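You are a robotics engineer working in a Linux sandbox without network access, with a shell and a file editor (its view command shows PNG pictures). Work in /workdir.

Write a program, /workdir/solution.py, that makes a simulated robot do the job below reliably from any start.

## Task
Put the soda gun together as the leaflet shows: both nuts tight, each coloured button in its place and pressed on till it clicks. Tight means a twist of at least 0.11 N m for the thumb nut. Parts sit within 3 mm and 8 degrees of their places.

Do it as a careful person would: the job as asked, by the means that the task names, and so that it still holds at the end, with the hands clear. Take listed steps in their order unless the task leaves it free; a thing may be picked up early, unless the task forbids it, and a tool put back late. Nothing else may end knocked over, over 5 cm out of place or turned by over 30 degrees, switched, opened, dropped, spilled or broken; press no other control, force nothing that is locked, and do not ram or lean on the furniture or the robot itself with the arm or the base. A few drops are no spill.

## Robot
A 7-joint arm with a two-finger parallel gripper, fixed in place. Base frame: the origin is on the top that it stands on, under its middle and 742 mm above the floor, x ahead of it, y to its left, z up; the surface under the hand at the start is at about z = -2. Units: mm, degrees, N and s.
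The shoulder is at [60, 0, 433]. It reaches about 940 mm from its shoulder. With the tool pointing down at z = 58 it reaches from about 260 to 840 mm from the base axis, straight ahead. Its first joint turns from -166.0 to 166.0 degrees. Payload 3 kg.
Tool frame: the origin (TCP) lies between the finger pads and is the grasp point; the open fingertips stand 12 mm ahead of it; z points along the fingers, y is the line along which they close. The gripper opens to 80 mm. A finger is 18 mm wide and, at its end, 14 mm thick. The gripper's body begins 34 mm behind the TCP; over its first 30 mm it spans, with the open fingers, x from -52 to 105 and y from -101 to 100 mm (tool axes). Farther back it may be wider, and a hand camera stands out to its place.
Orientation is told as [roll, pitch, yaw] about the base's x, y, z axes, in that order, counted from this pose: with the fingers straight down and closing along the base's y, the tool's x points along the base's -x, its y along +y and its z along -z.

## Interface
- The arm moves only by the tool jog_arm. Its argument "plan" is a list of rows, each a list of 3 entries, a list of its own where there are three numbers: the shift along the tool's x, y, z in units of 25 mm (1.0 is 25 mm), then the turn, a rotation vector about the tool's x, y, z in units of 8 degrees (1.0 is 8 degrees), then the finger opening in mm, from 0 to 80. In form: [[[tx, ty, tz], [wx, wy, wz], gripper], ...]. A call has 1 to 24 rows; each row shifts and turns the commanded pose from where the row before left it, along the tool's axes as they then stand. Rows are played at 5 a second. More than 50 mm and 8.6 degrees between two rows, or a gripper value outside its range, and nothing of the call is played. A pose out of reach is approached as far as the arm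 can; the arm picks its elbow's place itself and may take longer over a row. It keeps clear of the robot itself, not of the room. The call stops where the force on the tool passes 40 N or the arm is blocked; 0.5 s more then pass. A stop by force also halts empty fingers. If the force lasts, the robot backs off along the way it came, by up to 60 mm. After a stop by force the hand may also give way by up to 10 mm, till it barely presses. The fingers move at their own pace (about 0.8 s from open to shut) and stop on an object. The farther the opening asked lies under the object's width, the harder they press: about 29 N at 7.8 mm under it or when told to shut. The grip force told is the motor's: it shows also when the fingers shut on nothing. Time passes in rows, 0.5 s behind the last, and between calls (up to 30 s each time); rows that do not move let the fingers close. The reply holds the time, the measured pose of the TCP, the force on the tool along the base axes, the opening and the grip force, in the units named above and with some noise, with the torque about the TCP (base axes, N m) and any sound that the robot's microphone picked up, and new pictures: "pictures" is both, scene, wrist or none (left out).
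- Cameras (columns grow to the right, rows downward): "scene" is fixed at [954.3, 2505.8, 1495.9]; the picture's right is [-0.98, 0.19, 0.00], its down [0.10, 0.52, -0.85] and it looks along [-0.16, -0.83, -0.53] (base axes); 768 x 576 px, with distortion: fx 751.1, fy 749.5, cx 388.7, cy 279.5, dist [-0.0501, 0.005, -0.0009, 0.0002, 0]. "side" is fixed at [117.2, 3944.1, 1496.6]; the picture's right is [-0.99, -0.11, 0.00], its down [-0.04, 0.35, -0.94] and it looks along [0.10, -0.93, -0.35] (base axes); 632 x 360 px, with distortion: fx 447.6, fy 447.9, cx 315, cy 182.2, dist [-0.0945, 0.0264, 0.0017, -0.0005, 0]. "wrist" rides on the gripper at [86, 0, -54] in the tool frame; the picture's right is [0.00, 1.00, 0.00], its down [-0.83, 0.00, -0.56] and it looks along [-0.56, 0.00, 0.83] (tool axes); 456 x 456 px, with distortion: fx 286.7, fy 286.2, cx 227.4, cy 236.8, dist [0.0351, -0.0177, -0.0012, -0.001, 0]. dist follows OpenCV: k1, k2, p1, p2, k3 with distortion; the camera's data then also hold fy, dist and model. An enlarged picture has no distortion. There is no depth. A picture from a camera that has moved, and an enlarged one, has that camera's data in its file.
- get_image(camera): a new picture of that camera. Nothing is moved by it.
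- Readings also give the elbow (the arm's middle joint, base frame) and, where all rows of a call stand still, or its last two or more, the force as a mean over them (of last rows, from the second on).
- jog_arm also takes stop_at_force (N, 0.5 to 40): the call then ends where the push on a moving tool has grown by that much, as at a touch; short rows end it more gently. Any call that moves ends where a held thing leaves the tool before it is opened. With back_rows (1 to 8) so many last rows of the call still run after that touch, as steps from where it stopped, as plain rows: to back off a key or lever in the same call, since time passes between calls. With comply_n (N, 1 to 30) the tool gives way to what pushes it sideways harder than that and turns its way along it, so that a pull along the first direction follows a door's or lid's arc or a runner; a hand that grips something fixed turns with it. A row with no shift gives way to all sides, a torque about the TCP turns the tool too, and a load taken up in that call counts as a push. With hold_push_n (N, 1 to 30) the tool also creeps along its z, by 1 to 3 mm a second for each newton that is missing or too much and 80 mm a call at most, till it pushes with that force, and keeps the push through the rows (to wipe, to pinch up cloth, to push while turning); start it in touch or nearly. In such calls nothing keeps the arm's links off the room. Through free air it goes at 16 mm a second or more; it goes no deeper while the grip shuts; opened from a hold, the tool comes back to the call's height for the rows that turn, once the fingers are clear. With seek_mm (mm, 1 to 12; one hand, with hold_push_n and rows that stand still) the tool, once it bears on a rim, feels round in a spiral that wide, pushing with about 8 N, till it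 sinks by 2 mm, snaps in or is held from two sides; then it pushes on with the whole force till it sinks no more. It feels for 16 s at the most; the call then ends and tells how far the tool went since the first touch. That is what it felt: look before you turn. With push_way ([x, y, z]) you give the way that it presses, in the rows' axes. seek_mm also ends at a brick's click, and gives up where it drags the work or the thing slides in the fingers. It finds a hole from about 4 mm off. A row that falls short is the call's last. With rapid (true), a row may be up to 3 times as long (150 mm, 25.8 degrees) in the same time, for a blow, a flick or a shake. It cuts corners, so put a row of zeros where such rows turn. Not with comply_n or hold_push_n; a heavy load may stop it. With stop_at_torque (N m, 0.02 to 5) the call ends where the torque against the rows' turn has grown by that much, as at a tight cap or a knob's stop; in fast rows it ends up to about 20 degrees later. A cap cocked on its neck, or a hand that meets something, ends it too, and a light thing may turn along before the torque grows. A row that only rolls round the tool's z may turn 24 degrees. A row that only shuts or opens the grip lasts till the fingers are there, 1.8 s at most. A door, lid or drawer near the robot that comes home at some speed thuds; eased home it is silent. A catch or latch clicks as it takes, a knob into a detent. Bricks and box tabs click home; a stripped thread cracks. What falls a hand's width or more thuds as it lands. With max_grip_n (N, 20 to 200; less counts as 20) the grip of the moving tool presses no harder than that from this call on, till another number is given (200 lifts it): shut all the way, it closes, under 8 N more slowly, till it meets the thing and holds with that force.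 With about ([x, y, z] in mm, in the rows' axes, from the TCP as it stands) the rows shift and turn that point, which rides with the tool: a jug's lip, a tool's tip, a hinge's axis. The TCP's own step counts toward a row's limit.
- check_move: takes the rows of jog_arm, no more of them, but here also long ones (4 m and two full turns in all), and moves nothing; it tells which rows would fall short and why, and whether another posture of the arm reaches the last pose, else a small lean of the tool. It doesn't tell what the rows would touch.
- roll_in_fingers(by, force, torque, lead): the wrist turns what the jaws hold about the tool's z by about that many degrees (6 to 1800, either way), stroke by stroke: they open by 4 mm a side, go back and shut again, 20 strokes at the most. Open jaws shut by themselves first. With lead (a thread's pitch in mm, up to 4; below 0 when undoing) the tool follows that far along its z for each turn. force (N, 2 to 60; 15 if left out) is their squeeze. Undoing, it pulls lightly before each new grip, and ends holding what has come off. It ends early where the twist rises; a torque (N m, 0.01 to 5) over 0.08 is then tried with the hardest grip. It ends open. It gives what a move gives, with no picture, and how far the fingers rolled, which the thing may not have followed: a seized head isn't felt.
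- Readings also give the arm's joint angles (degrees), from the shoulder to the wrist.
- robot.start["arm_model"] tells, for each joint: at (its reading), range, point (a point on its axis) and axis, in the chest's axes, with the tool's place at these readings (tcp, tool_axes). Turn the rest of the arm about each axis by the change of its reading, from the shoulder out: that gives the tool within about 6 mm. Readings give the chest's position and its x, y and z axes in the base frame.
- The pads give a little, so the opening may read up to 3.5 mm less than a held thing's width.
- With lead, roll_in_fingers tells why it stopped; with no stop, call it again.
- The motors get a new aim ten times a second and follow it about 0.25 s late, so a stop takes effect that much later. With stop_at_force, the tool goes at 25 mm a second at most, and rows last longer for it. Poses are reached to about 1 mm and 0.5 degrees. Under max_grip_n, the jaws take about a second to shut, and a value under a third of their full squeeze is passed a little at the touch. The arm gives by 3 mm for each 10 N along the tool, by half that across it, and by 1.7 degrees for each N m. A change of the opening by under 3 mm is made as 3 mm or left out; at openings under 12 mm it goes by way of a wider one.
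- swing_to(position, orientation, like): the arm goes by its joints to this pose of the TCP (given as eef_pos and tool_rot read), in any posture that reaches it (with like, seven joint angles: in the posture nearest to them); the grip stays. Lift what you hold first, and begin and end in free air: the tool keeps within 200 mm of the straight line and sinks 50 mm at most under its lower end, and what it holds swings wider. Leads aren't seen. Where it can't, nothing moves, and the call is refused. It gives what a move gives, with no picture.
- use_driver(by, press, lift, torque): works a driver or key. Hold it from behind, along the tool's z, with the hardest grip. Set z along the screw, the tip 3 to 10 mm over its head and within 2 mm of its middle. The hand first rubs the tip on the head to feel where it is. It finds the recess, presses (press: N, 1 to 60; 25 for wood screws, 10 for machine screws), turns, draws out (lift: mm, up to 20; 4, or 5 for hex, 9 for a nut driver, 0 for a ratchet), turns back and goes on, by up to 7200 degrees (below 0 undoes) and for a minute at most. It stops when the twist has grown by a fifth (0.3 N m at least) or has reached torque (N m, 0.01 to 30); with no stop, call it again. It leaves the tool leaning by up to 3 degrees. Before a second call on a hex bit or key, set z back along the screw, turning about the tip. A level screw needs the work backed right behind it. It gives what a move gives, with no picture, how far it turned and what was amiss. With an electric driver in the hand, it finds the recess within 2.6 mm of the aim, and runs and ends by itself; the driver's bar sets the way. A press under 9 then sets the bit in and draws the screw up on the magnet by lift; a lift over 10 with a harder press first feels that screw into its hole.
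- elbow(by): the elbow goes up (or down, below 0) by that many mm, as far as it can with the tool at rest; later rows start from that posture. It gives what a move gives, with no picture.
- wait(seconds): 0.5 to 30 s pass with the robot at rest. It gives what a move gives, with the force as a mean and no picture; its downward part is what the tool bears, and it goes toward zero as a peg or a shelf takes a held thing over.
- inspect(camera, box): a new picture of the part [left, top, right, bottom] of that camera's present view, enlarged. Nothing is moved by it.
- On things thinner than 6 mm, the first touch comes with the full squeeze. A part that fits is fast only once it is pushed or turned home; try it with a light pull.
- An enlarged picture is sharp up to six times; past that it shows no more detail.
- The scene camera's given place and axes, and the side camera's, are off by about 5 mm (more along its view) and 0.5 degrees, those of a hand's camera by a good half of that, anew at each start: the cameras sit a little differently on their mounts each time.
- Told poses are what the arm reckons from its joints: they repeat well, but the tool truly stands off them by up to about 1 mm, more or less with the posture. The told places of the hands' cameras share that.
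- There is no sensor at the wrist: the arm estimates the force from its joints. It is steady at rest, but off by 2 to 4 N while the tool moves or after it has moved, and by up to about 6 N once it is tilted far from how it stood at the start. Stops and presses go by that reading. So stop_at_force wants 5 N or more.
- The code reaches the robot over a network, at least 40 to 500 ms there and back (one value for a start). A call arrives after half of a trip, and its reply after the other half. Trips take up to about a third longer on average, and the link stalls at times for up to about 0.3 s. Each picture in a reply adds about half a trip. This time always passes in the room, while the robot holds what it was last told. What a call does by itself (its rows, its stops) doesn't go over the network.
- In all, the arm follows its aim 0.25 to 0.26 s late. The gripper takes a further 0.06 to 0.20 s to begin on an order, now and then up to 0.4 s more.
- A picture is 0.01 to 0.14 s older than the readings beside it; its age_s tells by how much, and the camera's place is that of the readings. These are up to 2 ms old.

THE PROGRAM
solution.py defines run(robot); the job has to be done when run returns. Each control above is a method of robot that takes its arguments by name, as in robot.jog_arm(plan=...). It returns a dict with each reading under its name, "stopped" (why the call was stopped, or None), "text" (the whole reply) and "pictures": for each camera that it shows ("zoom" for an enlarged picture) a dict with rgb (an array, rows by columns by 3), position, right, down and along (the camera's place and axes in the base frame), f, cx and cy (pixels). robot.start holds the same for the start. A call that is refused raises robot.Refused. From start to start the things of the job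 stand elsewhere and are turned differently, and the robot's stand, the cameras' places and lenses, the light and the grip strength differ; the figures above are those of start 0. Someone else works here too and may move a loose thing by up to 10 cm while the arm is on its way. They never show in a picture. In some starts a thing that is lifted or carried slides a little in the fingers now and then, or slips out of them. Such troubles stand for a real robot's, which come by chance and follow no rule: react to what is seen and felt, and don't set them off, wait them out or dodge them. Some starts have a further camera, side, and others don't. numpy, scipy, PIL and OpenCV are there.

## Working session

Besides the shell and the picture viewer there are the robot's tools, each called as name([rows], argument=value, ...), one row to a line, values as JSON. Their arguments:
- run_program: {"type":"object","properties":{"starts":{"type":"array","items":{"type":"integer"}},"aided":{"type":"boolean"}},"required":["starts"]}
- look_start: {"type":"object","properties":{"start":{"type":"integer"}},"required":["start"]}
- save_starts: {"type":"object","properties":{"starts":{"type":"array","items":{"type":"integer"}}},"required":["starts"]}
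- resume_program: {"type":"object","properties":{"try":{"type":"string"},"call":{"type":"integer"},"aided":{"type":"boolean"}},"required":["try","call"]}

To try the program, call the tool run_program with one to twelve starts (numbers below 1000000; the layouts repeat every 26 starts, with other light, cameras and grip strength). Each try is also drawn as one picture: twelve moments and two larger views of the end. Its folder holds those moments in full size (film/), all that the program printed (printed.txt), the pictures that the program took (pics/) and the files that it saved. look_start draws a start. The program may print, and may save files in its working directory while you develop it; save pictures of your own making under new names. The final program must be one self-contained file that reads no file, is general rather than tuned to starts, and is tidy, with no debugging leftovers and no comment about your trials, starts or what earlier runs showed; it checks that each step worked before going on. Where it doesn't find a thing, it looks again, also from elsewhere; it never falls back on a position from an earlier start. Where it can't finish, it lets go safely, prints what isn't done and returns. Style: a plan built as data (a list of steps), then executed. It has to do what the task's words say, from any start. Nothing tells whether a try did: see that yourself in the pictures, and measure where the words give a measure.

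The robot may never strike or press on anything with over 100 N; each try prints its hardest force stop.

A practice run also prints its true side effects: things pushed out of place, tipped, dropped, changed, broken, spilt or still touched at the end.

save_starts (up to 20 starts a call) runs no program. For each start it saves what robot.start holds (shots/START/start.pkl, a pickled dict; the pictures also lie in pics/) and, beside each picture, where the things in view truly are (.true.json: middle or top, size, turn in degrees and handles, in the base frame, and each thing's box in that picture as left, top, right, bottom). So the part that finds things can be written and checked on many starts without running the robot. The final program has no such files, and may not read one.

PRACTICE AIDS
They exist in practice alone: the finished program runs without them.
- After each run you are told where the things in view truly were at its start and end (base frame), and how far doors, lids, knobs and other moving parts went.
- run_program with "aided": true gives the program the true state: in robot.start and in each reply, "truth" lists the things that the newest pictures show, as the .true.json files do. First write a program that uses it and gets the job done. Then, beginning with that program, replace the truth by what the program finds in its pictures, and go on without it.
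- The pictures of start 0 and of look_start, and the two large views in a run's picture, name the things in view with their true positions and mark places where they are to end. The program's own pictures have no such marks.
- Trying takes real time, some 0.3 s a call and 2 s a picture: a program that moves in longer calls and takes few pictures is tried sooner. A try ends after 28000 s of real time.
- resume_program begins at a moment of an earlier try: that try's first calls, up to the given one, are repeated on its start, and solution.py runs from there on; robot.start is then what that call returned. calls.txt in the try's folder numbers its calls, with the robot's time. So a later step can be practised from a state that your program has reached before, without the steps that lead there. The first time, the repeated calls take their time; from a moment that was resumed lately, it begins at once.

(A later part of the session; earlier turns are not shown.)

run_program(starts=[3,7,10,15,17,23], aided=true)

```text
start 3: the program ran to its end; ended at 3219 s after 2256 calls; force stops 0; side effects: none; picture: runs/026_start3/film.png
truly, at the start (base frame, mm): valve middle [304.0, 123.0, 20.0], turned 88.0 degrees; valve middle [399.0, 287.0, 17.0], turned 96.0 degrees; valve middle [229.0, 178.0, 17.0], turned -87.0 degrees; valve middle [413.0, 327.0, 17.0], turned -105.0 degrees; valve middle [294.0, 206.0, 20.0], turned -53.0 degrees; valve middle [82.0, 344.0, 17.0], turned 131.0 degrees; button plate middle [212.0, 304.0, 17.0], turned 5.0 degrees; thumb nut middle [560.0, 84.0, 9.0], turned -109.0 degrees; thumb nut middle [335.0, 312.0, 9.0], turned -146.0 degrees; red button middle [734.0, 188.0, 6.0], turned -148.0 degrees; yellow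 button middle [574.0, 342.0, 6.0], turned -79.0 degrees; white button middle [375.0, 43.0, 6.0], turned -171.0 degrees; orange button middle [729.0, 310.0, 6.0], turned -121.0 degrees; green button middle [479.0, 310.0, 6.0], turned -85.0 degrees; blue button middle [388.0, 1.0, 6.0], turned -110.0 degrees; leaflet middle [365.0, 507.0, 139.0], turned 2.0 degrees
truly, at the end (base frame, mm): valve middle [362.0, 181.0, 69.0], turned 73.0 degrees; valve middle [334.0, 156.0, 69.0], turned 161.0 degrees; valve middle [388.0, 180.0, 69.0], turned -78.0 degrees; valve middle [294.0, 206.0, 20.0], turned -53.0 degrees; valve middle [335.0, 181.0, 69.0], turned 131.0 degrees; button plate middle [212.0, 304.0, 17.0], turned 5.0 degrees; thumb nut middle [560.0, 84.0, 9.0], turned -109.0 degrees; thumb nut middle [335.0, 312.0, 9.0], turned -146.0 degrees; red button middle [734.0, 188.0, 6.0], turned -148.0 degrees; yellow button middle [574.0, 342.0, 6.0], turned -79.0 degrees; white button middle [375.0, 43.0, 6.0], turned -171.0 degrees; orange button middle [729.0, 310.0, 6.0], turned -121.0 degrees; green button middle [479.0, 310.0, 6.0], turned -85.0 degrees; blue button middle [388.0, 1.0, 6.0], turned -110.0 degrees; valve stand middle [131.0, 163.0, 6.0], turned -1.0 degrees; plate rest middle [212.0, 304.0, 6.0], turned 5.0 degrees
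put in valve 6: the valve was not found
put in valve 6: the valve was not found
put in valve 6: the valve was not found
put in valve 6: the valve was not found
Not done: put in valve 6; put on the button plate; put on thumb nut 1; run down thumb nut 1; tighten thumb nut 1; put on thumb nut 2; run down thumb nut 2; tighten thumb nut 2; put on the yellow button; press the yellow button home; put on the orange button; press the orange button home; put on the blue button; press the blue button home; put on the red button; press the red button home; put on the white button; press the white button home; put on the green button; press the green button home; take the hand away

start 7: the program ran to its end; ended at 1441 s after 791 calls; force stops 0; side effects: none; picture: runs/026_start7/film.png
truly, at the start (base frame, mm): valve middle [608.0, 565.0, 9.0], turned 133.0 degrees; valve middle [530.0, 412.0, 9.0], turned -167.0 degrees; valve middle [622.0, 299.0, 9.0], turned 91.0 degrees; valve middle [504.0, 82.0, 9.0], turned 23.0 degrees; valve middle [378.0, 450.0, 9.0], turned 82.0 degrees; valve middle [409.0, 312.0, 9.0], turned 126.0 degrees; button plate middle [698.0, 271.0, 8.0], turned -115.0 degrees; thumb nut middle [392.0, 30.0, 1.0], turned 54.0 degrees; thumb nut middle [440.0, -58.0, 1.0], turned -173.0 degrees; red button middle [590.0, 109.0, -2.0], turned -84.0 degrees; yellow button middle [326.0, 107.0, -2.0], turned 144.0 degrees; white button middle [443.0, -176.0, -2.0], turned 55.0 degrees; orange button middle [334.0, 317.0, -2.0], turned -95.0 degrees; green button middle [456.0, -118.0, -2.0], turned 120.0 degrees; blue button middle [519.0, 121.0, -2.0], turned -106.0 degrees; leaflet middle [762.0, 54.0, 116.0], turned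 -121.0 degrees
truly, at the end (base frame, mm): valve middle [507.0, 222.0, 61.0], turned 126.0 degrees; valve middle [470.0, 218.0, 61.0], turned 140.0 degrees; valve middle [504.0, 260.0, 61.0], turned 36.0 degrees; valve middle [487.0, 239.0, 61.0], turned -129.0 degrees; valve middle [524.0, 243.0, 61.0], turned 78.0 degrees; valve middle [490.0, 201.0, 61.0], turned 175.0 degrees; button plate middle [497.0, 230.0, 64.0], turned -129.0 degrees; thumb nut middle [461.0, 187.0, 77.0], turned 30.0 degrees; thumb nut middle [532.0, 274.0, 77.0], turned 163.0 degrees; red button middle [504.0, 260.0, 78.0], turned -15.0 degrees; yellow button middle [524.0, 243.0, 78.0], turned -143.0 degrees; white button middle [487.0, 239.0, 78.0], turned -79.0 degrees; orange button middle [507.0, 222.0, 78.0], turned -9.0 degrees; green button middle [470.0, 218.0, 78.0], turned -162.0 degrees; blue button middle [490.0, 201.0, 78.0], turned -146.0 degrees; leaflet middle [762.0, 54.0, 116.0], turned -121.0 degrees
find the gun: the leaflet was not found
find the gun: the leaflet was not found
put on the blue button: the button has turned in the fingers
The soda gun is put together.

start 10: the program ran to its end; ended at 1797 s after 783 calls; force stops 0; side effects: none; picture: runs/026_start10/film.png
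truly, at the start (base frame, mm): valve middle [614.0, 515.0, 12.0], turned 143.0 degrees; valve middle [546.0, 158.0, 12.0], turned -159.0 degrees; valve middle [725.0, 385.0, 12.0], turned 85.0 degrees; valve middle [572.0, 225.0, 12.0], turned -73.0 degrees; valve middle [798.0, 371.0, 12.0], turned 58.0 degrees; valve middle [506.0, 496.0, 12.0], turned 28.0 degrees; button plate middle [672.0, 269.0, 10.0], turned -127.0 degrees; thumb nut middle [305.0, 213.0, 3.0], turned -179.0 degrees; thumb nut middle [656.0, 118.0, 3.0], turned -36.0 degrees; yellow button middle [592.0, 138.0, 0.0], turned 145.0 degrees; orange button middle [411.0, 60.0, 0.0], turned 149.0 degrees; blue button middle [506.0, 95.0, 0.0], turned -144.0 degrees; leaflet middle [685.0, -91.0, 116.0], turned -136.0 degrees
truly, at the end (base frame, mm): valve middle [463.0, 225.0, 64.0], turned 177.0 degrees; valve middle [481.0, 246.0, 64.0], turned -121.0 degrees; valve middle [466.0, 188.0, 64.0], turned -55.0 degrees; valve middle [446.0, 204.0, 64.0], turned -27.0 degrees; valve middle [483.0, 208.0, 64.0], turned -141.0 degrees; valve middle [500.0, 229.0, 64.0], turned 64.0 degrees; button plate middle [473.0, 217.0, 67.0], turned -130.0 degrees; thumb nut middle [437.0, 174.0, 79.0], turned -174.0 degrees; thumb nut middle [509.0, 260.0, 79.0], turned -68.0 degrees; red button middle [481.0, 246.0, 80.0], turned 169.0 degrees; yellow button middle [500.0, 229.0, 80.0], turned -110.0 degrees; white button middle [463.0, 225.0, 80.0], turned 62.0 degrees; orange button middle [483.0, 208.0, 80.0], turned 179.0 degrees; green button middle [446.0, 204.0, 80.0], turned -117.0 degrees; blue button middle [466.0, 188.0, 80.0], turned -68.0 degrees; leaflet middle [685.0, -91.0, 116.0],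 turned -136.0 degrees
put in valve 6: the held thing left the tool; the commanded pose is now the measured one
put on the orange button: the button had to be drawn clear first
put on the orange button: the button is not on its seat
put on the green button: no clear way was found
The soda gun is put together.

start 15: the program ran to its end; ended at 2550 s after 1130 calls; force stops 0; side effects: none; picture: runs/026_start15/film.png
truly, at the start (base frame, mm): valve middle [586.0, 469.0, 8.0], turned 142.0 degrees; valve middle [766.0, 435.0, 8.0], turned 42.0 degrees; valve middle [805.0, 301.0, 8.0], turned -116.0 degrees; valve middle [527.0, 66.0, 8.0], turned -70.0 degrees; valve middle [516.0, 322.0, 11.0], turned 27.0 degrees; valve middle [615.0, 304.0, -3.0], turned -46.0 degrees; button plate middle [694.0, 239.0, 7.0], turned -130.0 degrees; thumb nut middle [501.0, 16.0, 0.0], turned 103.0 degrees; thumb nut middle [631.0, 108.0, 0.0], turned 64.0 degrees; red button middle [371.0, 262.0, -3.0], turned -176.0 degrees; yellow button middle [492.0, 95.0, -3.0], turned 113.0 degrees; white button middle [316.0, 196.0, -3.0], turned -126.0 degrees; orange button middle [541.0, 126.0, -3.0], turned 53.0 degrees; green button middle [393.0, 311.0, -3.0], turned -67.0 degrees; blue button middle [201.0, -20.0, -3.0], turned -128.0 degrees
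truly, at the end (base frame, mm): 
put in valve 6: the valve has turned in the fingers
put in valve 6: no clear way was found
run down thumb nut 2: the nut does not go down
put on the yellow button: the button is not on its seat
put on the yellow button: the button was not found
put on the blue button: the button is not on its seat
put on the blue button: the button did not go on
put on the white button: no clear way was found
put on the white button: no clear way was found
put on the white button: no clear way was found
put on the white button: no clear way was found
Not done: put on the white button; press the white button home; put on the green button; press the green button home; take the hand away

start 17: the program ran to its end; ended at 4202 s after 2193 calls; force stops 0; side effects: none; picture: runs/026_start17/film.png
truly, at the start (base frame, mm): valve middle [536.0, 552.0, 9.0], turned 21.0 degrees; valve middle [601.0, 206.0, 9.0], turned 143.0 degrees; valve middle [418.0, 238.0, 12.0], turned 0.0 degrees; valve middle [613.0, 152.0, 9.0], turned 6.0 degrees; valve middle [376.0, 401.0, 9.0], turned -50.0 degrees; valve middle [505.0, 221.0, 12.0], turned -89.0 degrees; button plate middle [733.0, 321.0, 8.0], turned -146.0 degrees; thumb nut middle [466.0, 418.0, 1.0], turned 146.0 degrees; thumb nut middle [407.0, 82.0, 1.0], turned -45.0 degrees; red button middle [384.0, -8.0, -2.0], turned -26.0 degrees; yellow button middle [469.0, 117.0, -2.0], turned 64.0 degrees; white button middle [523.0, 4.0, -2.0], turned -174.0 degrees; orange button middle [242.0, 323.0, -2.0], turned -166.0 degrees; green button middle [330.0, 123.0, -2.0], turned -31.0 degrees; blue button middle [437.0, 356.0, -2.0], turned 47.0 degrees; leaflet middle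 [755.0, -2.0, 126.0], turned -134.0 degrees
truly, at the end (base frame, mm): valve middle [558.0, 309.0, 61.0], turned -79.0 degrees; valve middle [523.0, 268.0, 61.0], turned 46.0 degrees; valve middle [520.0, 305.0, 61.0], turned 35.0 degrees; valve middle [538.0, 326.0, 61.0], turned -55.0 degrees; valve middle [541.0, 288.0, 61.0], turned -27.0 degrees; valve middle [505.0, 221.0, 12.0], turned -89.0 degrees; button plate middle [733.0, 321.0, 8.0], turned -146.0 degrees; thumb nut middle [466.0, 418.0, 1.0], turned 146.0 degrees; thumb nut middle [407.0, 82.0, 1.0], turned -45.0 degrees; red button middle [384.0, -8.0, -2.0], turned -26.0 degrees; yellow button middle [469.0, 117.0, -2.0], turned 64.0 degrees; white button middle [523.0, 4.0, -2.0], turned -174.0 degrees; orange button middle [242.0, 323.0, -2.0], turned -166.0 degrees; green button middle [330.0, 123.0, -2.0], turned -31.0 degrees; blue button middle [437.0, 356.0, -2.0], turned 47.0 degrees; leaflet middle [755.0, -2.0, 126.0], turned -134.0 degrees
put in valve 6: the valve was not found
put in valve 6: the valve was not found
put in valve 6: the valve was not found
put in valve 6: the valve was not found
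Not done: put in valve 6; put on the button plate; put on thumb nut 1; run down thumb nut 1; tighten thumb nut 1; put on thumb nut 2; run down thumb nut 2; tighten thumb nut 2; put on the yellow button; press the yellow button home; put on the orange button; press the orange button home; put on the blue button; press the blue button home; put on the red button; press the red button home; put on the white button; press the white button home; put on the green button; press the green button home; take the hand away

start 23: the program ran to its end; ended at 1667 s after 765 calls; force stops 0; side effects: none; picture: runs/026_start23/film.png
truly, at the start (base frame, mm): valve middle [782.0, 441.0, 10.0], turned -25.0 degrees; valve middle [528.0, 490.0, 10.0], turned 121.0 degrees; valve middle [488.0, 383.0, 13.0], turned -2.0 degrees; valve middle [506.0, 535.0, 10.0], turned -98.0 degrees; valve middle [613.0, 350.0, -2.0], turned 40.0 degrees; valve middle [433.0, 450.0, 10.0], turned -121.0 degrees; button plate middle [710.0, 368.0, 9.0], turned -103.0 degrees; thumb nut middle [509.0, 231.0, 1.0], turned -114.0 degrees; thumb nut middle [647.0, 224.0, 1.0], turned -50.0 degrees; red button middle [336.0, 202.0, -2.0], turned 47.0 degrees; yellow button middle [606.0, 267.0, -2.0], turned 102.0 degrees; white button middle [404.0, 70.0, -2.0], turned -160.0 degrees; orange button middle [643.0, 161.0, -2.0], turned -21.0 degrees; green button middle [179.0, 156.0, -2.0], turned 25.0 degrees; blue button middle [350.0, 14.0, -2.0], turned 116.0 degrees
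truly, at the end (base frame, mm): valve middle [509.0, 363.0, 62.0], turned -77.0 degrees; valve middle [475.0, 322.0, 62.0], turned -147.0 degrees; valve middle [512.0, 326.0, 62.0], turned -98.0 degrees; valve middle [492.0, 342.0, 62.0], turned -1.0 degrees; valve middle [529.0, 346.0, 62.0], turned -111.0 degrees; button plate middle [501.0, 334.0, 65.0], turned -130.0 degrees; thumb nut middle [467.0, 291.0, 77.0], turned -70.0 degrees; thumb nut middle [538.0, 377.0, 77.0], turned -89.0 degrees; red button middle [509.0, 363.0, 79.0], turned 74.0 degrees; yellow button middle [529.0, 346.0, 79.0], turned 42.0 degrees; white button middle [492.0, 342.0, 79.0], turned 124.0 degrees; orange button middle [512.0, 326.0, 79.0], turned 24.0 degrees; green button middle [475.0, 322.0, 79.0], turned 100.0 degrees; blue button middle [495.0, 305.0, 79.0], turned 121.0 degrees; leaflet middle [793.0, 128.0, 129.0], turned -128.0 degrees; plate rest middle [710.0, 368.0, -1.0], turned -103.0 degrees
put in valve 5: the valve has turned in the fingers
put on the yellow button: the button is no longer where it was
The soda gun is put together.
```

```bash
cd /workdir && wc -l src/*.py && ls runs | tail -20 && cat tmp/sum.sh
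```

```text
   20 src/10_head.py
  152 src/20_geometry.py
  110 src/30_camera.py
  224 src/40_arm.py
   75 src/50_gun.py
  298 src/60_parts.py
  172 src/70_bench.py
  130 src/80_scout.py
  200 src/85_handler.py
  215 src/90_fitter.py
 1596 total
015_start0
016_start0
017_start0
018_start26
018_start29
018_start32
018_start67
019_start12
020_start12
021_start12
022_start12
023_start12
024_start0
025_start0
026_start10
026_start15
026_start17
026_start23
026_start3
026_start7
#!/bin/bash
# one line for each step; arg 2: grep filter
grep -E "^STEP|^END|^< (height_above|height_on|check_grip|pick)|^> (feel_in|drag|set_down|sweep)|NOTHING|PRINT|REFUSED|Error" /workdir/runs/$1/dbg.txt | uniq | sed -e 's/^[<>] //' -e 's/height_above/h/' -e 's/height_on/on/' -e 's/check_grip held/cg/' -e 's/pick held/pk/' -e 's/  */ /g' -e 's/ lean / /' -e 's/ real [0-9]*//' -e 's/ call / #/' -e 's/put [io]n //' -e 's/the //g' | cut -c1-130 | tr '\n' ';' | sed 's/STEP/\n/g' | grep -E "${2:-.}" | cut -c1-${3:-600}; echo
```

```bash
cd /workdir && cat src/10_head.py src/20_geometry.py src/30_camera.py src/40_arm.py
```

```text
"""Puts the soda gun together as its leaflet shows: valves, button plate, thumb nuts, buttons.

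Everything is found with the hand camera, by laying the known shapes on the edges in its pictures.
Units are mm, degrees and N. A pose of the hand is [x, y, z, yaw, tilt]; the tilt is a turn about
the line along which the fingers close, and raises the camera where it is positive.
The gun's frame lies on its top, amid the six bores: x points to the nozzle, y to the label.
"""
import heapq
from contextlib import suppress
from dataclasses import dataclass, replace
from functools import lru_cache
from itertools import combinations, product

import cv2
import numpy as np
from numpy.lib.stride_tricks import sliding_window_view
from numpy.linalg import norm
from scipy.optimize import least_squares, linear_sum_assignment
from scipy.spatial.transform import Rotation

# ---------------------------------------------------------------- geometry

X, Y, Z = np.eye(3)
FINGERS_DOWN = np.diag([-1.0, 1.0, -1.0])


class Trouble(Exception):
    """Something did not go as planned; the step may be tried again."""


class NoWay(Trouble):
    """No clear path was found; the hand is still in free air."""


def turn(vector):
    return Rotation.from_rotvec(vector, degrees=True).as_matrix()


def unit(vectors):
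    return vectors / np.maximum(norm(vectors, axis=-1, keepdims=True), 1e-9)


def wrap(angle, low=-180.0):
    return (angle - low) % 360 + low


def bearing(vector):
    return np.degrees(np.arctan2(vector[..., 1], vector[..., 0]))


def heading(angle):
    angle = np.radians(angle)
    return np.stack([np.cos(angle), np.sin(angle), np.zeros_like(angle)], -1)


def hand_axes(yaw, tilt):
    return turn(np.multiply.outer(yaw, Z)) @ FINGERS_DOWN @ turn(np.multiply.outer(tilt, Y))


def shifted(poses, shift):
    return np.concatenate([poses[..., :3] + shift, poses[..., 3:]], -1)


def stations(stops, spacing):
    """The stops, with rows put between them so that no value changes by more than its spacing."""
    return np.concatenate([np.linspace(one, other, int(np.abs((other - one) / spacing).max()) + 2)
                           for one, other in zip(stops, stops[1:])])


@dataclass
class Frame:
    """An upright frame."""
    origin: np.ndarray
    yaw: float

    def along(self, vectors):
        return np.asarray(vectors, float) @ turn(self.yaw * Z).T

    def at(self, points):
        return self.origin + self.along(points)

    def local(self, points):
        return (points - self.origin) @ turn(self.yaw * Z)

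    def edges(self, edges):
        return self.at(edges[0]), self.along(edges[1])

    def solids(self, solids):
        return [solid.moved(self.origin, turn(self.yaw * Z)) for solid in solids]


@dataclass
class Solid:
    """A box; a radius rounds the edges along its z, as far as to make it a cylinder."""
    middle: np.ndarray
    axes: np.ndarray
    half: np.ndarray
    radius: float = 0.0

    def moved(self, place, axes):
        return Solid(place + axes @ self.middle, axes @ self.axes, self.half, self.radius)

    def skin(self, spacing=np.inf):
        """Points on its faces; without a spacing, its corners."""
        ticks = [np.linspace(-half, half, int(2 * half / spacing) + 2) for half in self.half]
        points = np.array(list(product(*ticks)))
        return self.middle + points[(np.abs(points) == self.half).any(1)] @ self.axes.T

    def distance(self, points):
        x, y, z = np.moveaxis(np.abs((points - self.middle) @ self.axes) - self.half, -1, 0)
        return beyond(beyond(x + self.radius, y + self.radius) - self.radius, z)


def beyond(one, other):
    """The distance from a corner, given the distances from its two faces."""
    return np.where((one > 0) & (other > 0), np.sqrt(one ** 2 + other ** 2), np.maximum(one, other))


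def box(*spans):
    low, high = np.sort(np.array(spans, float)).T
    return Solid((low + high) / 2, np.eye(3), (high - low) / 2)


def axes_about(axis, toward=(0.6, 0.7, 0.4)):
    """Axes with z along the axis, and x leaning toward the other direction."""
    across = unit(np.cross(axis, np.add(toward, (1e-3, 2e-3, 0))))
    return np.stack([np.cross(across, axis), across, axis], 1)


def rod(start, end, radius):
    start, end = np.array(start, float), np.array(end, float)
    half = np.array([radius, radius, norm(end - start) / 2])
    return Solid((start + end) / 2, axes_about(unit(end - start)), half, radius)


def clearance(points, solids, enough=100.0):
    """How far each point is from the nearest solid, but no more than enough."""
    cloud = points.reshape(-1, 3)
    low, high = cloud.min(0), cloud.max(0)
    gaps = np.full(points.shape[:-1], enough)
    for solid in solids:
        if norm(solid.middle - solid.middle.clip(low, high)) < norm(solid.half) + enough:
            gaps = np.minimum(gaps, solid.distance(points))
    return gaps


def choices(*ranges):
    """Every combination of the values, as one array for each range."""
    return np.array(list(product(*ranges)), float).T


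def circle(centre, radius, count=24):
    """Edges are pairs of points and tangents; these run counterclockwise."""
    angles = np.arange(count) * 360 / count
    return centre + radius * heading(angles), heading(angles + 90)


def line(start, end, count=16):
    start, end = np.array(start, float), np.array(end, float)
    shares = (np.arange(count)[:, None] + 0.5) / count
    return start + shares * (end - start), np.tile(unit(end - start), (count, 1))


def joined(edges):
    return tuple(np.concatenate(column) for column in zip(*edges))


def rectangle(left, right, near, far, z=0.0, count=16):
    corners = [(left, near, z), (right, near, z), (right, far, z), (left, far, z)]
    return joined([line(corners[i - 1], corners[i], count) for i in range(4)])


# ---------------------------------------------------------------- pictures

CAMERA_PLACE = np.array([86.0, 0.0, -54.0])
CAMERA_AXES = np.array([[0.0, 1.0, 0.0], [-0.827, 0.0, -0.562], [-0.562, 0.0, 0.827]]).T


class Shot:
    """An enlarged picture of the hand camera. mount: how that camera is off (shift, turn)."""

    def __init__(self, picture, mount):
        self.rgb = picture["rgb"].astype(np.float32)
        self.tone = cv2.GaussianBlur(self.rgb, (0, 0), 0.8)
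        self.size = self.rgb.shape[0]
        self.focal = picture["f"]
        self.middle = np.array([picture["cx"], picture["cy"]])
        self.told_eye = np.array(picture["position"], float)
        self.told_axes = np.stack([picture[key] for key in ("right", "down", "along")], 1)
        self.open = np.pad(np.ones((self.size - 6,) * 2, np.uint8), 3)
        self.remount(mount)

    def remount(self, mount):
        self.eye = self.told_eye + self.told_axes @ mount[:3]
        self.axes = self.told_axes @ turn(mount[3:])

    def pixels(self, points):
        seen = (points - self.eye) @ self.axes
        return self.middle + self.focal * seen[..., :2] / np.maximum(seen[..., 2:], 1.0)

    def scale(self, point):
        """Pixels for each mm at that point."""
        return self.focal / max((point - self.eye) @ self.axes[:, 2], 1.0)

    def hide(self, solids):
        """Rules out the parts of the picture that these solids cover."""
        for solid in solids:
            corners = solid.skin()
            if ((corners - self.eye) @ self.axes[:, 2]).max() > 0:
                hull = cv2.convexHull(self.pixels(corners).round().astype(np.int32))
                cv2.fillConvexPoly(self.open, hull, 0)
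        return self

    def shows(self, points):
        return sample(self.open, self.pixels(points), cv2.INTER_NEAREST) > 0

    def on_level(self, pixels, z):
        rays = np.c_[(pixels - self.middle) / self.focal, np.ones(len(pixels))] @ self.axes.T
        return self.eye + rays * (z - self.eye[2]) / rays[:, 2:]

    def colours(self, points):
        return sample(self.tone, self.pixels(points))

    def across(self, points, tangents):
        """Where edges lie in the picture, and their normals there (outward on a circle)."""
        pixels = self.pixels(points)
        ahead = unit(self.pixels(points + 0.05 * tangents) - pixels)
        return pixels, np.stack([-ahead[..., 1], ahead[..., 0]], -1)

    def snap(self, points, tangents, reach, polarity=0):
        """The strongest picture edge within reach pixels of each point: place, normal, contrast."""
        pixels, normals = self.across(points, tangents)
        offsets = np.arange(-np.ceil(reach) - 0.5, np.ceil(reach) + 0.6, 0.25)
        profile = sample(self.tone, pixels[:, None] + offsets[:, None] * normals[:, None],
                         cv2.INTER_CUBIC)
        steps, offsets = profile[:, 4:] - profile[:, :-4], offsets[2:-2]
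        contrast = polarity * steps.sum(2) / 1.7 if polarity else norm(steps, axis=2)
        best = contrast.argmax(1)
        peak = (best > 0) & (best < len(offsets) - 1) & self.shows(points)
        return pixels + offsets[best, None] * normals, normals, contrast.max(1).clip(0) * peak


def sample(image, pixels, method=cv2.INTER_LINEAR):
    flat = pixels.reshape(-1, 2).astype(np.float32)
    rows = np.resize(flat, (len(flat) // 1024 + 1, 1024, 2))
    values = cv2.remap(image, rows, None, method, borderMode=cv2.BORDER_REPLICATE)
    return values.reshape(-1, *image.shape[2:])[:len(flat)].reshape(
        *pixels.shape[:-1], *image.shape[2:])


def fit(model, guess, shots, reaches, slack, polarity=0):
    """Lays model(values, shot) -> edges on the pictures.

    reaches: how far to look for an edge in each round (mm). slack: how far each value may be
    expected from the guess. Gives the values and the share of the edges that the pictures bear out.
    """
    guess = values = np.array(guess, float)

    def gaps(trial, targets):
        return np.concatenate([((shot.pixels(model(trial, shot)[0]) - place) * normal).sum(1) / scale
                               for shot, (place, normal, scale) in zip(shots, targets)])

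    for reach in reaches:
        targets, weights, shown = [], [], []
        for shot in shots:
            points, tangents = model(values, shot)
            scale = shot.scale(points.mean(0))
            place, normal, contrast = shot.snap(points, tangents, max(reach * scale, 2), polarity)
            targets.append((place, normal, max(reach * scale / 3, 0.7)))
            weights.append(np.clip((contrast - 1.5) / 4, 0, 1))
            shown.append(shot.shows(points))
        weight = np.concatenate(weights)

        def residuals(trial):
            gap = gaps(trial, targets)
            return np.r_[weight * gap / np.sqrt(1 + gap ** 2 / 2), (trial - guess) / slack]

        values = least_squares(residuals, values, x_scale=slack, max_nfev=15).x
    close = np.abs(gaps(values, targets)) < 1.5
    return values, (weight * close).sum() / max(np.concatenate(shown).sum(), 1)


# ---------------------------------------------------------------- the arm

SHOULDER = np.array([60.0, 0.0, 433.0])
UPPER_ARM, FOREARM = 326.6, 392.8
LEVERS = np.array([1, 1, 1, 0.7, 0.4, 0.4, 0.15])  # how much each joint moves the hand
STAND = [box((-205, 140), (-135, 210), (78, 100)), rod((0, 0, 0), (0, 0, 80), 105),
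         box((-90, 135), (-92, 92), (100, 200)), rod((60, 0, 200), (60, 0, 350), 70)]
PALM = [box((-19, 19), (-101, 101), (-60, -34)), box((-24, 24), (-101, 101), (-100, -60)),
        box((-52, -19), (-16, 16), (-86, -50)), box((73, 108), (-14, 14), (-88, -52)),
        box((24, 73), (-14, 14), (-108, -72))]


def fingers(opening):
    """Pads and shanks in the tool's frame."""
    return [box((-half, half), side * (opening / 2 + np.array(across)), along) for side in (-1, 1)
            for half, across, along in ((9, (0, 14), (-6, 12)), (10, (3, 20), (-17, -6)),
                                        (10.5, (6, 26), (-34, -17)))]


def poses_for(target, point, yaw, tilt):
    """The poses that bring a point, given in the tool's frame, to the target."""
    place = target - np.einsum("...ij,...j", hand_axes(yaw, tilt), point)
    return np.concatenate([place, np.stack([yaw, tilt], -1)], -1)


def view_poses(target, distance, yaw, tilt):
    """The poses that have the target in the middle of the camera's view."""
    return poses_for(target, CAMERA_PLACE + np.multiply.outer(distance, CAMERA_AXES[:, 2]), yaw, tilt)


def eyes_at(poses):
    return poses[:, :3] + hand_axes(poses[:, 3], poses[:, 4]) @ CAMERA_PLACE


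def strain(poses):
    """Roughly how awkward each pose is for the arm; infinite where it is surely out of reach."""
    pointing = hand_axes(poses[:, 3], poses[:, 4])[..., 2]
    flange = poses[:, :3] - 207 * pointing - SHOULDER
    outward, side = heading(bearing(flange)), heading(bearing(flange) + 90)
    wrist = flange + 88 * unit(np.cross(side, pointing))
    span = norm(wrist, axis=1)

    def pitch(vectors):
        return np.degrees(np.arctan2((vectors * outward).sum(1), -vectors[:, 2]))

    fold = np.arccos(((span ** 2 + FOREARM ** 2 - UPPER_ARM ** 2) / (2 * span * FOREARM)).clip(-1, 1))
    bend = pitch(wrist) - np.degrees(fold) - 12 - pitch(pointing)
    twist = wrap(poses[:, 3] - bearing(flange), -132)
    lean = np.degrees(np.arcsin((pointing * side).sum(1)))
    costs = sum(np.interp(value, limits, (3, 0, 0, 3), 8, 8) for value, limits in (
        (span, (245, 310, 670, 714)), (bend, (-26, -10, 150, 170)), (lean, (-53, -5, 5, 53)),
        (twist, (-100, -70, 165, 195)), ((wrist * outward).sum(1), (150, 200, 800, 900))))
    return np.where(span < 730, costs.clip(0, 10), np.inf)


class Linkage:
    """The arm's joints, as the robot describes them. Postures are rows of joint angles."""

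    def __init__(self, start):
        self.model = {key: np.array(value, float) for key, value in start["arm_model"].items()}
        self.chest = np.array(start["chest position"], float)
        self.low, self.high = (self.model["range"] + [4, -4]).T

    def frames(self, postures):
        """The tool's place and axes, and a point and the direction of each joint's axis."""
        model, shift, pivots, hinges = self.model, self.chest, [], []
        axes = np.tile(np.eye(3), (len(postures), 1, 1))
        for angles, point, axis in zip((postures - model["at"]).T, model["point"], unit(model["axis"])):
            pivots.append(shift + axes @ point)
            hinges.append(axes @ axis)
            axes = axes @ turn(np.outer(angles, axis))
            shift = pivots[-1] - axes @ point
        return (shift + axes @ model["tcp"], axes @ model["tool_axes"].T,
                np.stack(pivots, 1), np.stack(hinges, 1))

    def solve(self, pose, postures):
        """The postures that reach the pose, as far as they are found from the given ones."""
        goal = hand_axes(*pose[3:])
        for _ in range(30 if len(postures) else 0):
            place, axes, pivots, hinges = self.frames(postures)
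            spin = Rotation.from_matrix(goal @ axes.transpose(0, 2, 1)).as_rotvec()
            miss = np.c_[(pose[:3] - place) / 300, spin]
            there = norm(miss, axis=1) < 1e-3
            slopes = np.concatenate([np.cross(hinges, place[:, None] - pivots) / 300, hinges], 2)
            slopes[(postures <= self.low) | (postures >= self.high)] *= 0.2
            damped = slopes.transpose(0, 2, 1) @ slopes + 1e-3 * np.eye(6)
            steps = np.degrees(slopes @ np.linalg.solve(damped, miss[..., None]))[..., 0]
            steps /= np.maximum(np.abs(steps).max(1, keepdims=True) / 25, 1)
            postures = (postures + steps).clip(self.low, self.high)
            if there.all():
                break
        return postures[there] if len(postures) else postures

    def postures_for(self, pose):
        """Postures that reach the pose, with the elbow and the wrist turned in various ways."""
        way = bearing(pose[:3] - 207 * hand_axes(*pose[3:])[:, 2] - SHOULDER)
        seeds = [[way - elbow, 30, elbow, 125, wrist, 30, wrap(way - pose[3] - wrist, self.low[6] - 15)]
                 for elbow, wrist in product((0, -35, 35), (0, -80, 80, -155, 155))]
        return self.solve(pose, np.clip(seeds, self.low, self.high))

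    def discomfort(self, postures):
        cramp = (12 - np.minimum(postures - self.low, self.high - postures)).clip(0).sum(1)
        return np.abs(postures[:, 2]) + np.abs(postures[:, 4]) / 2 + 5 * cramp


class Arm:
    """Moves the hand along straight lines, and keeps its readings."""

    def __init__(self, robot):
        self.robot = robot
        self.lens = robot.start["pictures"]["wrist"]
        self.linkage = Linkage(robot.start)
        self.mount = np.zeros(6)
        self.heard = ""
        self.note(robot.start)
        self.opening = float(np.clip(self.width, 0, 80))

    def note(self, reply, aim=None):
        """Keeps a reply's readings. aim: where the call should have ended, if nothing stopped it."""
        self.reply = reply
        self.place = np.array(reply["eef_pos"], float)
        self.axes = Rotation.from_euler("xyz", reply["tool_rot"], degrees=True).as_matrix()
        self.axes = self.axes @ FINGERS_DOWN
        self.joints = np.array(reply["joint angles"], float)
        self.width = reply["width"]
        self.heard += "".join(row for row in reply["text"].splitlines() if row.startswith("heard"))
        self.aim_place, self.aim_axes = aim or (self.place, self.axes)

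    @property
    def pose(self):
        tilt = np.degrees(np.arctan2(self.axes[2, 0], -self.axes[2, 2]))
        return np.r_[self.place, bearing(self.axes[:, 1]) - 90, tilt]

    def rows(self, poses, step, swing=7.5):
        """The rows that lead through the poses, by at most step mm and swing degrees each."""
        rows, place, axes = [], self.aim_place, self.aim_axes
        start = np.r_[place, self.pose[3:]]
        for end in poses:
            end = np.r_[end[:3], wrap(end[3], start[3] - 180), end[4]]
            count = int(max(norm(end[:3] - start[:3]) / step, norm(end[3:] - start[3:]) / swing)) + 1
            for pose in np.linspace(start, end, count + 1)[1:]:
                new_axes = hand_axes(*pose[3:])
                spin = Rotation.from_matrix(axes.T @ new_axes).as_rotvec(degrees=True)
                spin *= min(1, (swing + 1) / max(norm(spin), 1e-9))
                rows.append([((pose[:3] - place) @ axes / 25).tolist(), (spin / 8).tolist(),
                             self.opening])
                place, axes = pose[:3], axes @ turn(spin)
            start = end
        return rows

    def go(self, *poses, step=35.0, **guards):
        """Goes through the poses; tells whether it got to the last without a stop."""
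        rows = self.rows(poses, step)
        for first in range(0, len(rows), 24):
            reply = self.robot.jog_arm(plan=rows[first:first + 24], **guards)
            if reply["stopped"] or "out of reach" in reply["text"]:
                self.note(reply)
                return False
            self.note(reply, (poses[-1][:3], hand_axes(*poses[-1][3:])))
        return True

    def move(self, *poses, **options):
        """Goes through free air, and learns from the miss where the arm's own aim lies."""
        if not self.go(*poses, **options):
            raise Trouble(self.reply["stopped"] or "a pose was out of reach")
        miss = Rotation.from_matrix(self.axes @ self.aim_axes.T).as_rotvec(degrees=True)
        self.aim_place = self.aim_place + 0.4 * (self.place - self.aim_place)
        self.aim_axes = turn(0.4 * miss) @ self.aim_axes

    def swing(self, goal):
        """Goes to these joint angles through free air, in legs that are nearly straight."""
        legs = int(np.abs((goal - self.joints) * LEVERS).max() / 50) + 1
        for joints in np.linspace(self.joints, goal, legs + 1)[1:]:
            (place,), (axes,), _, _ = self.linkage.frames(joints[None])
            angles = Rotation.from_matrix(axes @ FINGERS_DOWN).as_euler("xyz", degrees=True)
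            try:
                reply = self.robot.swing_to(position=place.tolist(), orientation=angles.tolist(),
                                            like=joints.tolist())
            except self.robot.Refused as refusal:
                raise NoWay(refusal) from None
            self.note(reply, None if reply["stopped"] else (place, axes))
            if reply["stopped"]:
                raise Trouble(reply["stopped"])

    def hold_still(self, count, **options):
        reply = self.robot.jog_arm(plan=[[[0, 0, 0], [0, 0, 0], self.opening]] * count, **options)
        self.note(reply, None if options or reply["stopped"] else (self.aim_place, self.aim_axes))

    def grip(self, opening):
        self.opening = float(opening)
        self.hold_still(2)

    def open_wide(self):
        if self.width < 75:
            self.grip(80)

    def twist(self, angle):
        """Turns the hand about its own axis; clockwise from above if the angle is positive."""
        count = int(abs(angle) / 15) + 1
        self.note(self.robot.jog_arm(plan=[[[0, 0, 0], [0, 0, angle / count / 8], self.opening]] * count))
        if self.reply["stopped"]:
            raise Trouble(self.reply["stopped"])

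    def roll(self, **options):
        """Turns what is between the fingers; tells whether that ended at the torque asked for."""
        self.note(self.robot.roll_in_fingers(**options))
        self.opening = float(np.clip(self.width, 0, 80))
        return "torque asked" in (self.reply["stopped"] or "")

    def shoot(self, point=None, radius=None):
        """A picture of what lies within radius of the point, or of the whole view."""
        size = self.lens["rgb"].shape[0]
        middle, half = np.full(2, size / 2), size / 2
        if point is not None:
            seen = ((point - self.place) @ self.axes - CAMERA_PLACE) @ CAMERA_AXES - self.mount[:3]
            scale = self.lens["f"] / max(seen[2], 1.0)
            half = np.clip(radius * scale, size / 12, size / 2)
            middle = np.clip([self.lens["cx"], self.lens["cy"]] + scale * seen[:2], half, size - half)
        area = np.round(np.r_[middle - half, middle + half]).astype(int).tolist()
        self.note(self.robot.wait(seconds=0.5), (self.aim_place, self.aim_axes))
        shot = Shot(self.robot.inspect(camera="wrist", box=area)["pictures"]["zoom"], self.mount)
        return shot.hide([solid.moved(self.place, self.axes) for solid in fingers(self.width + 2)])
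```

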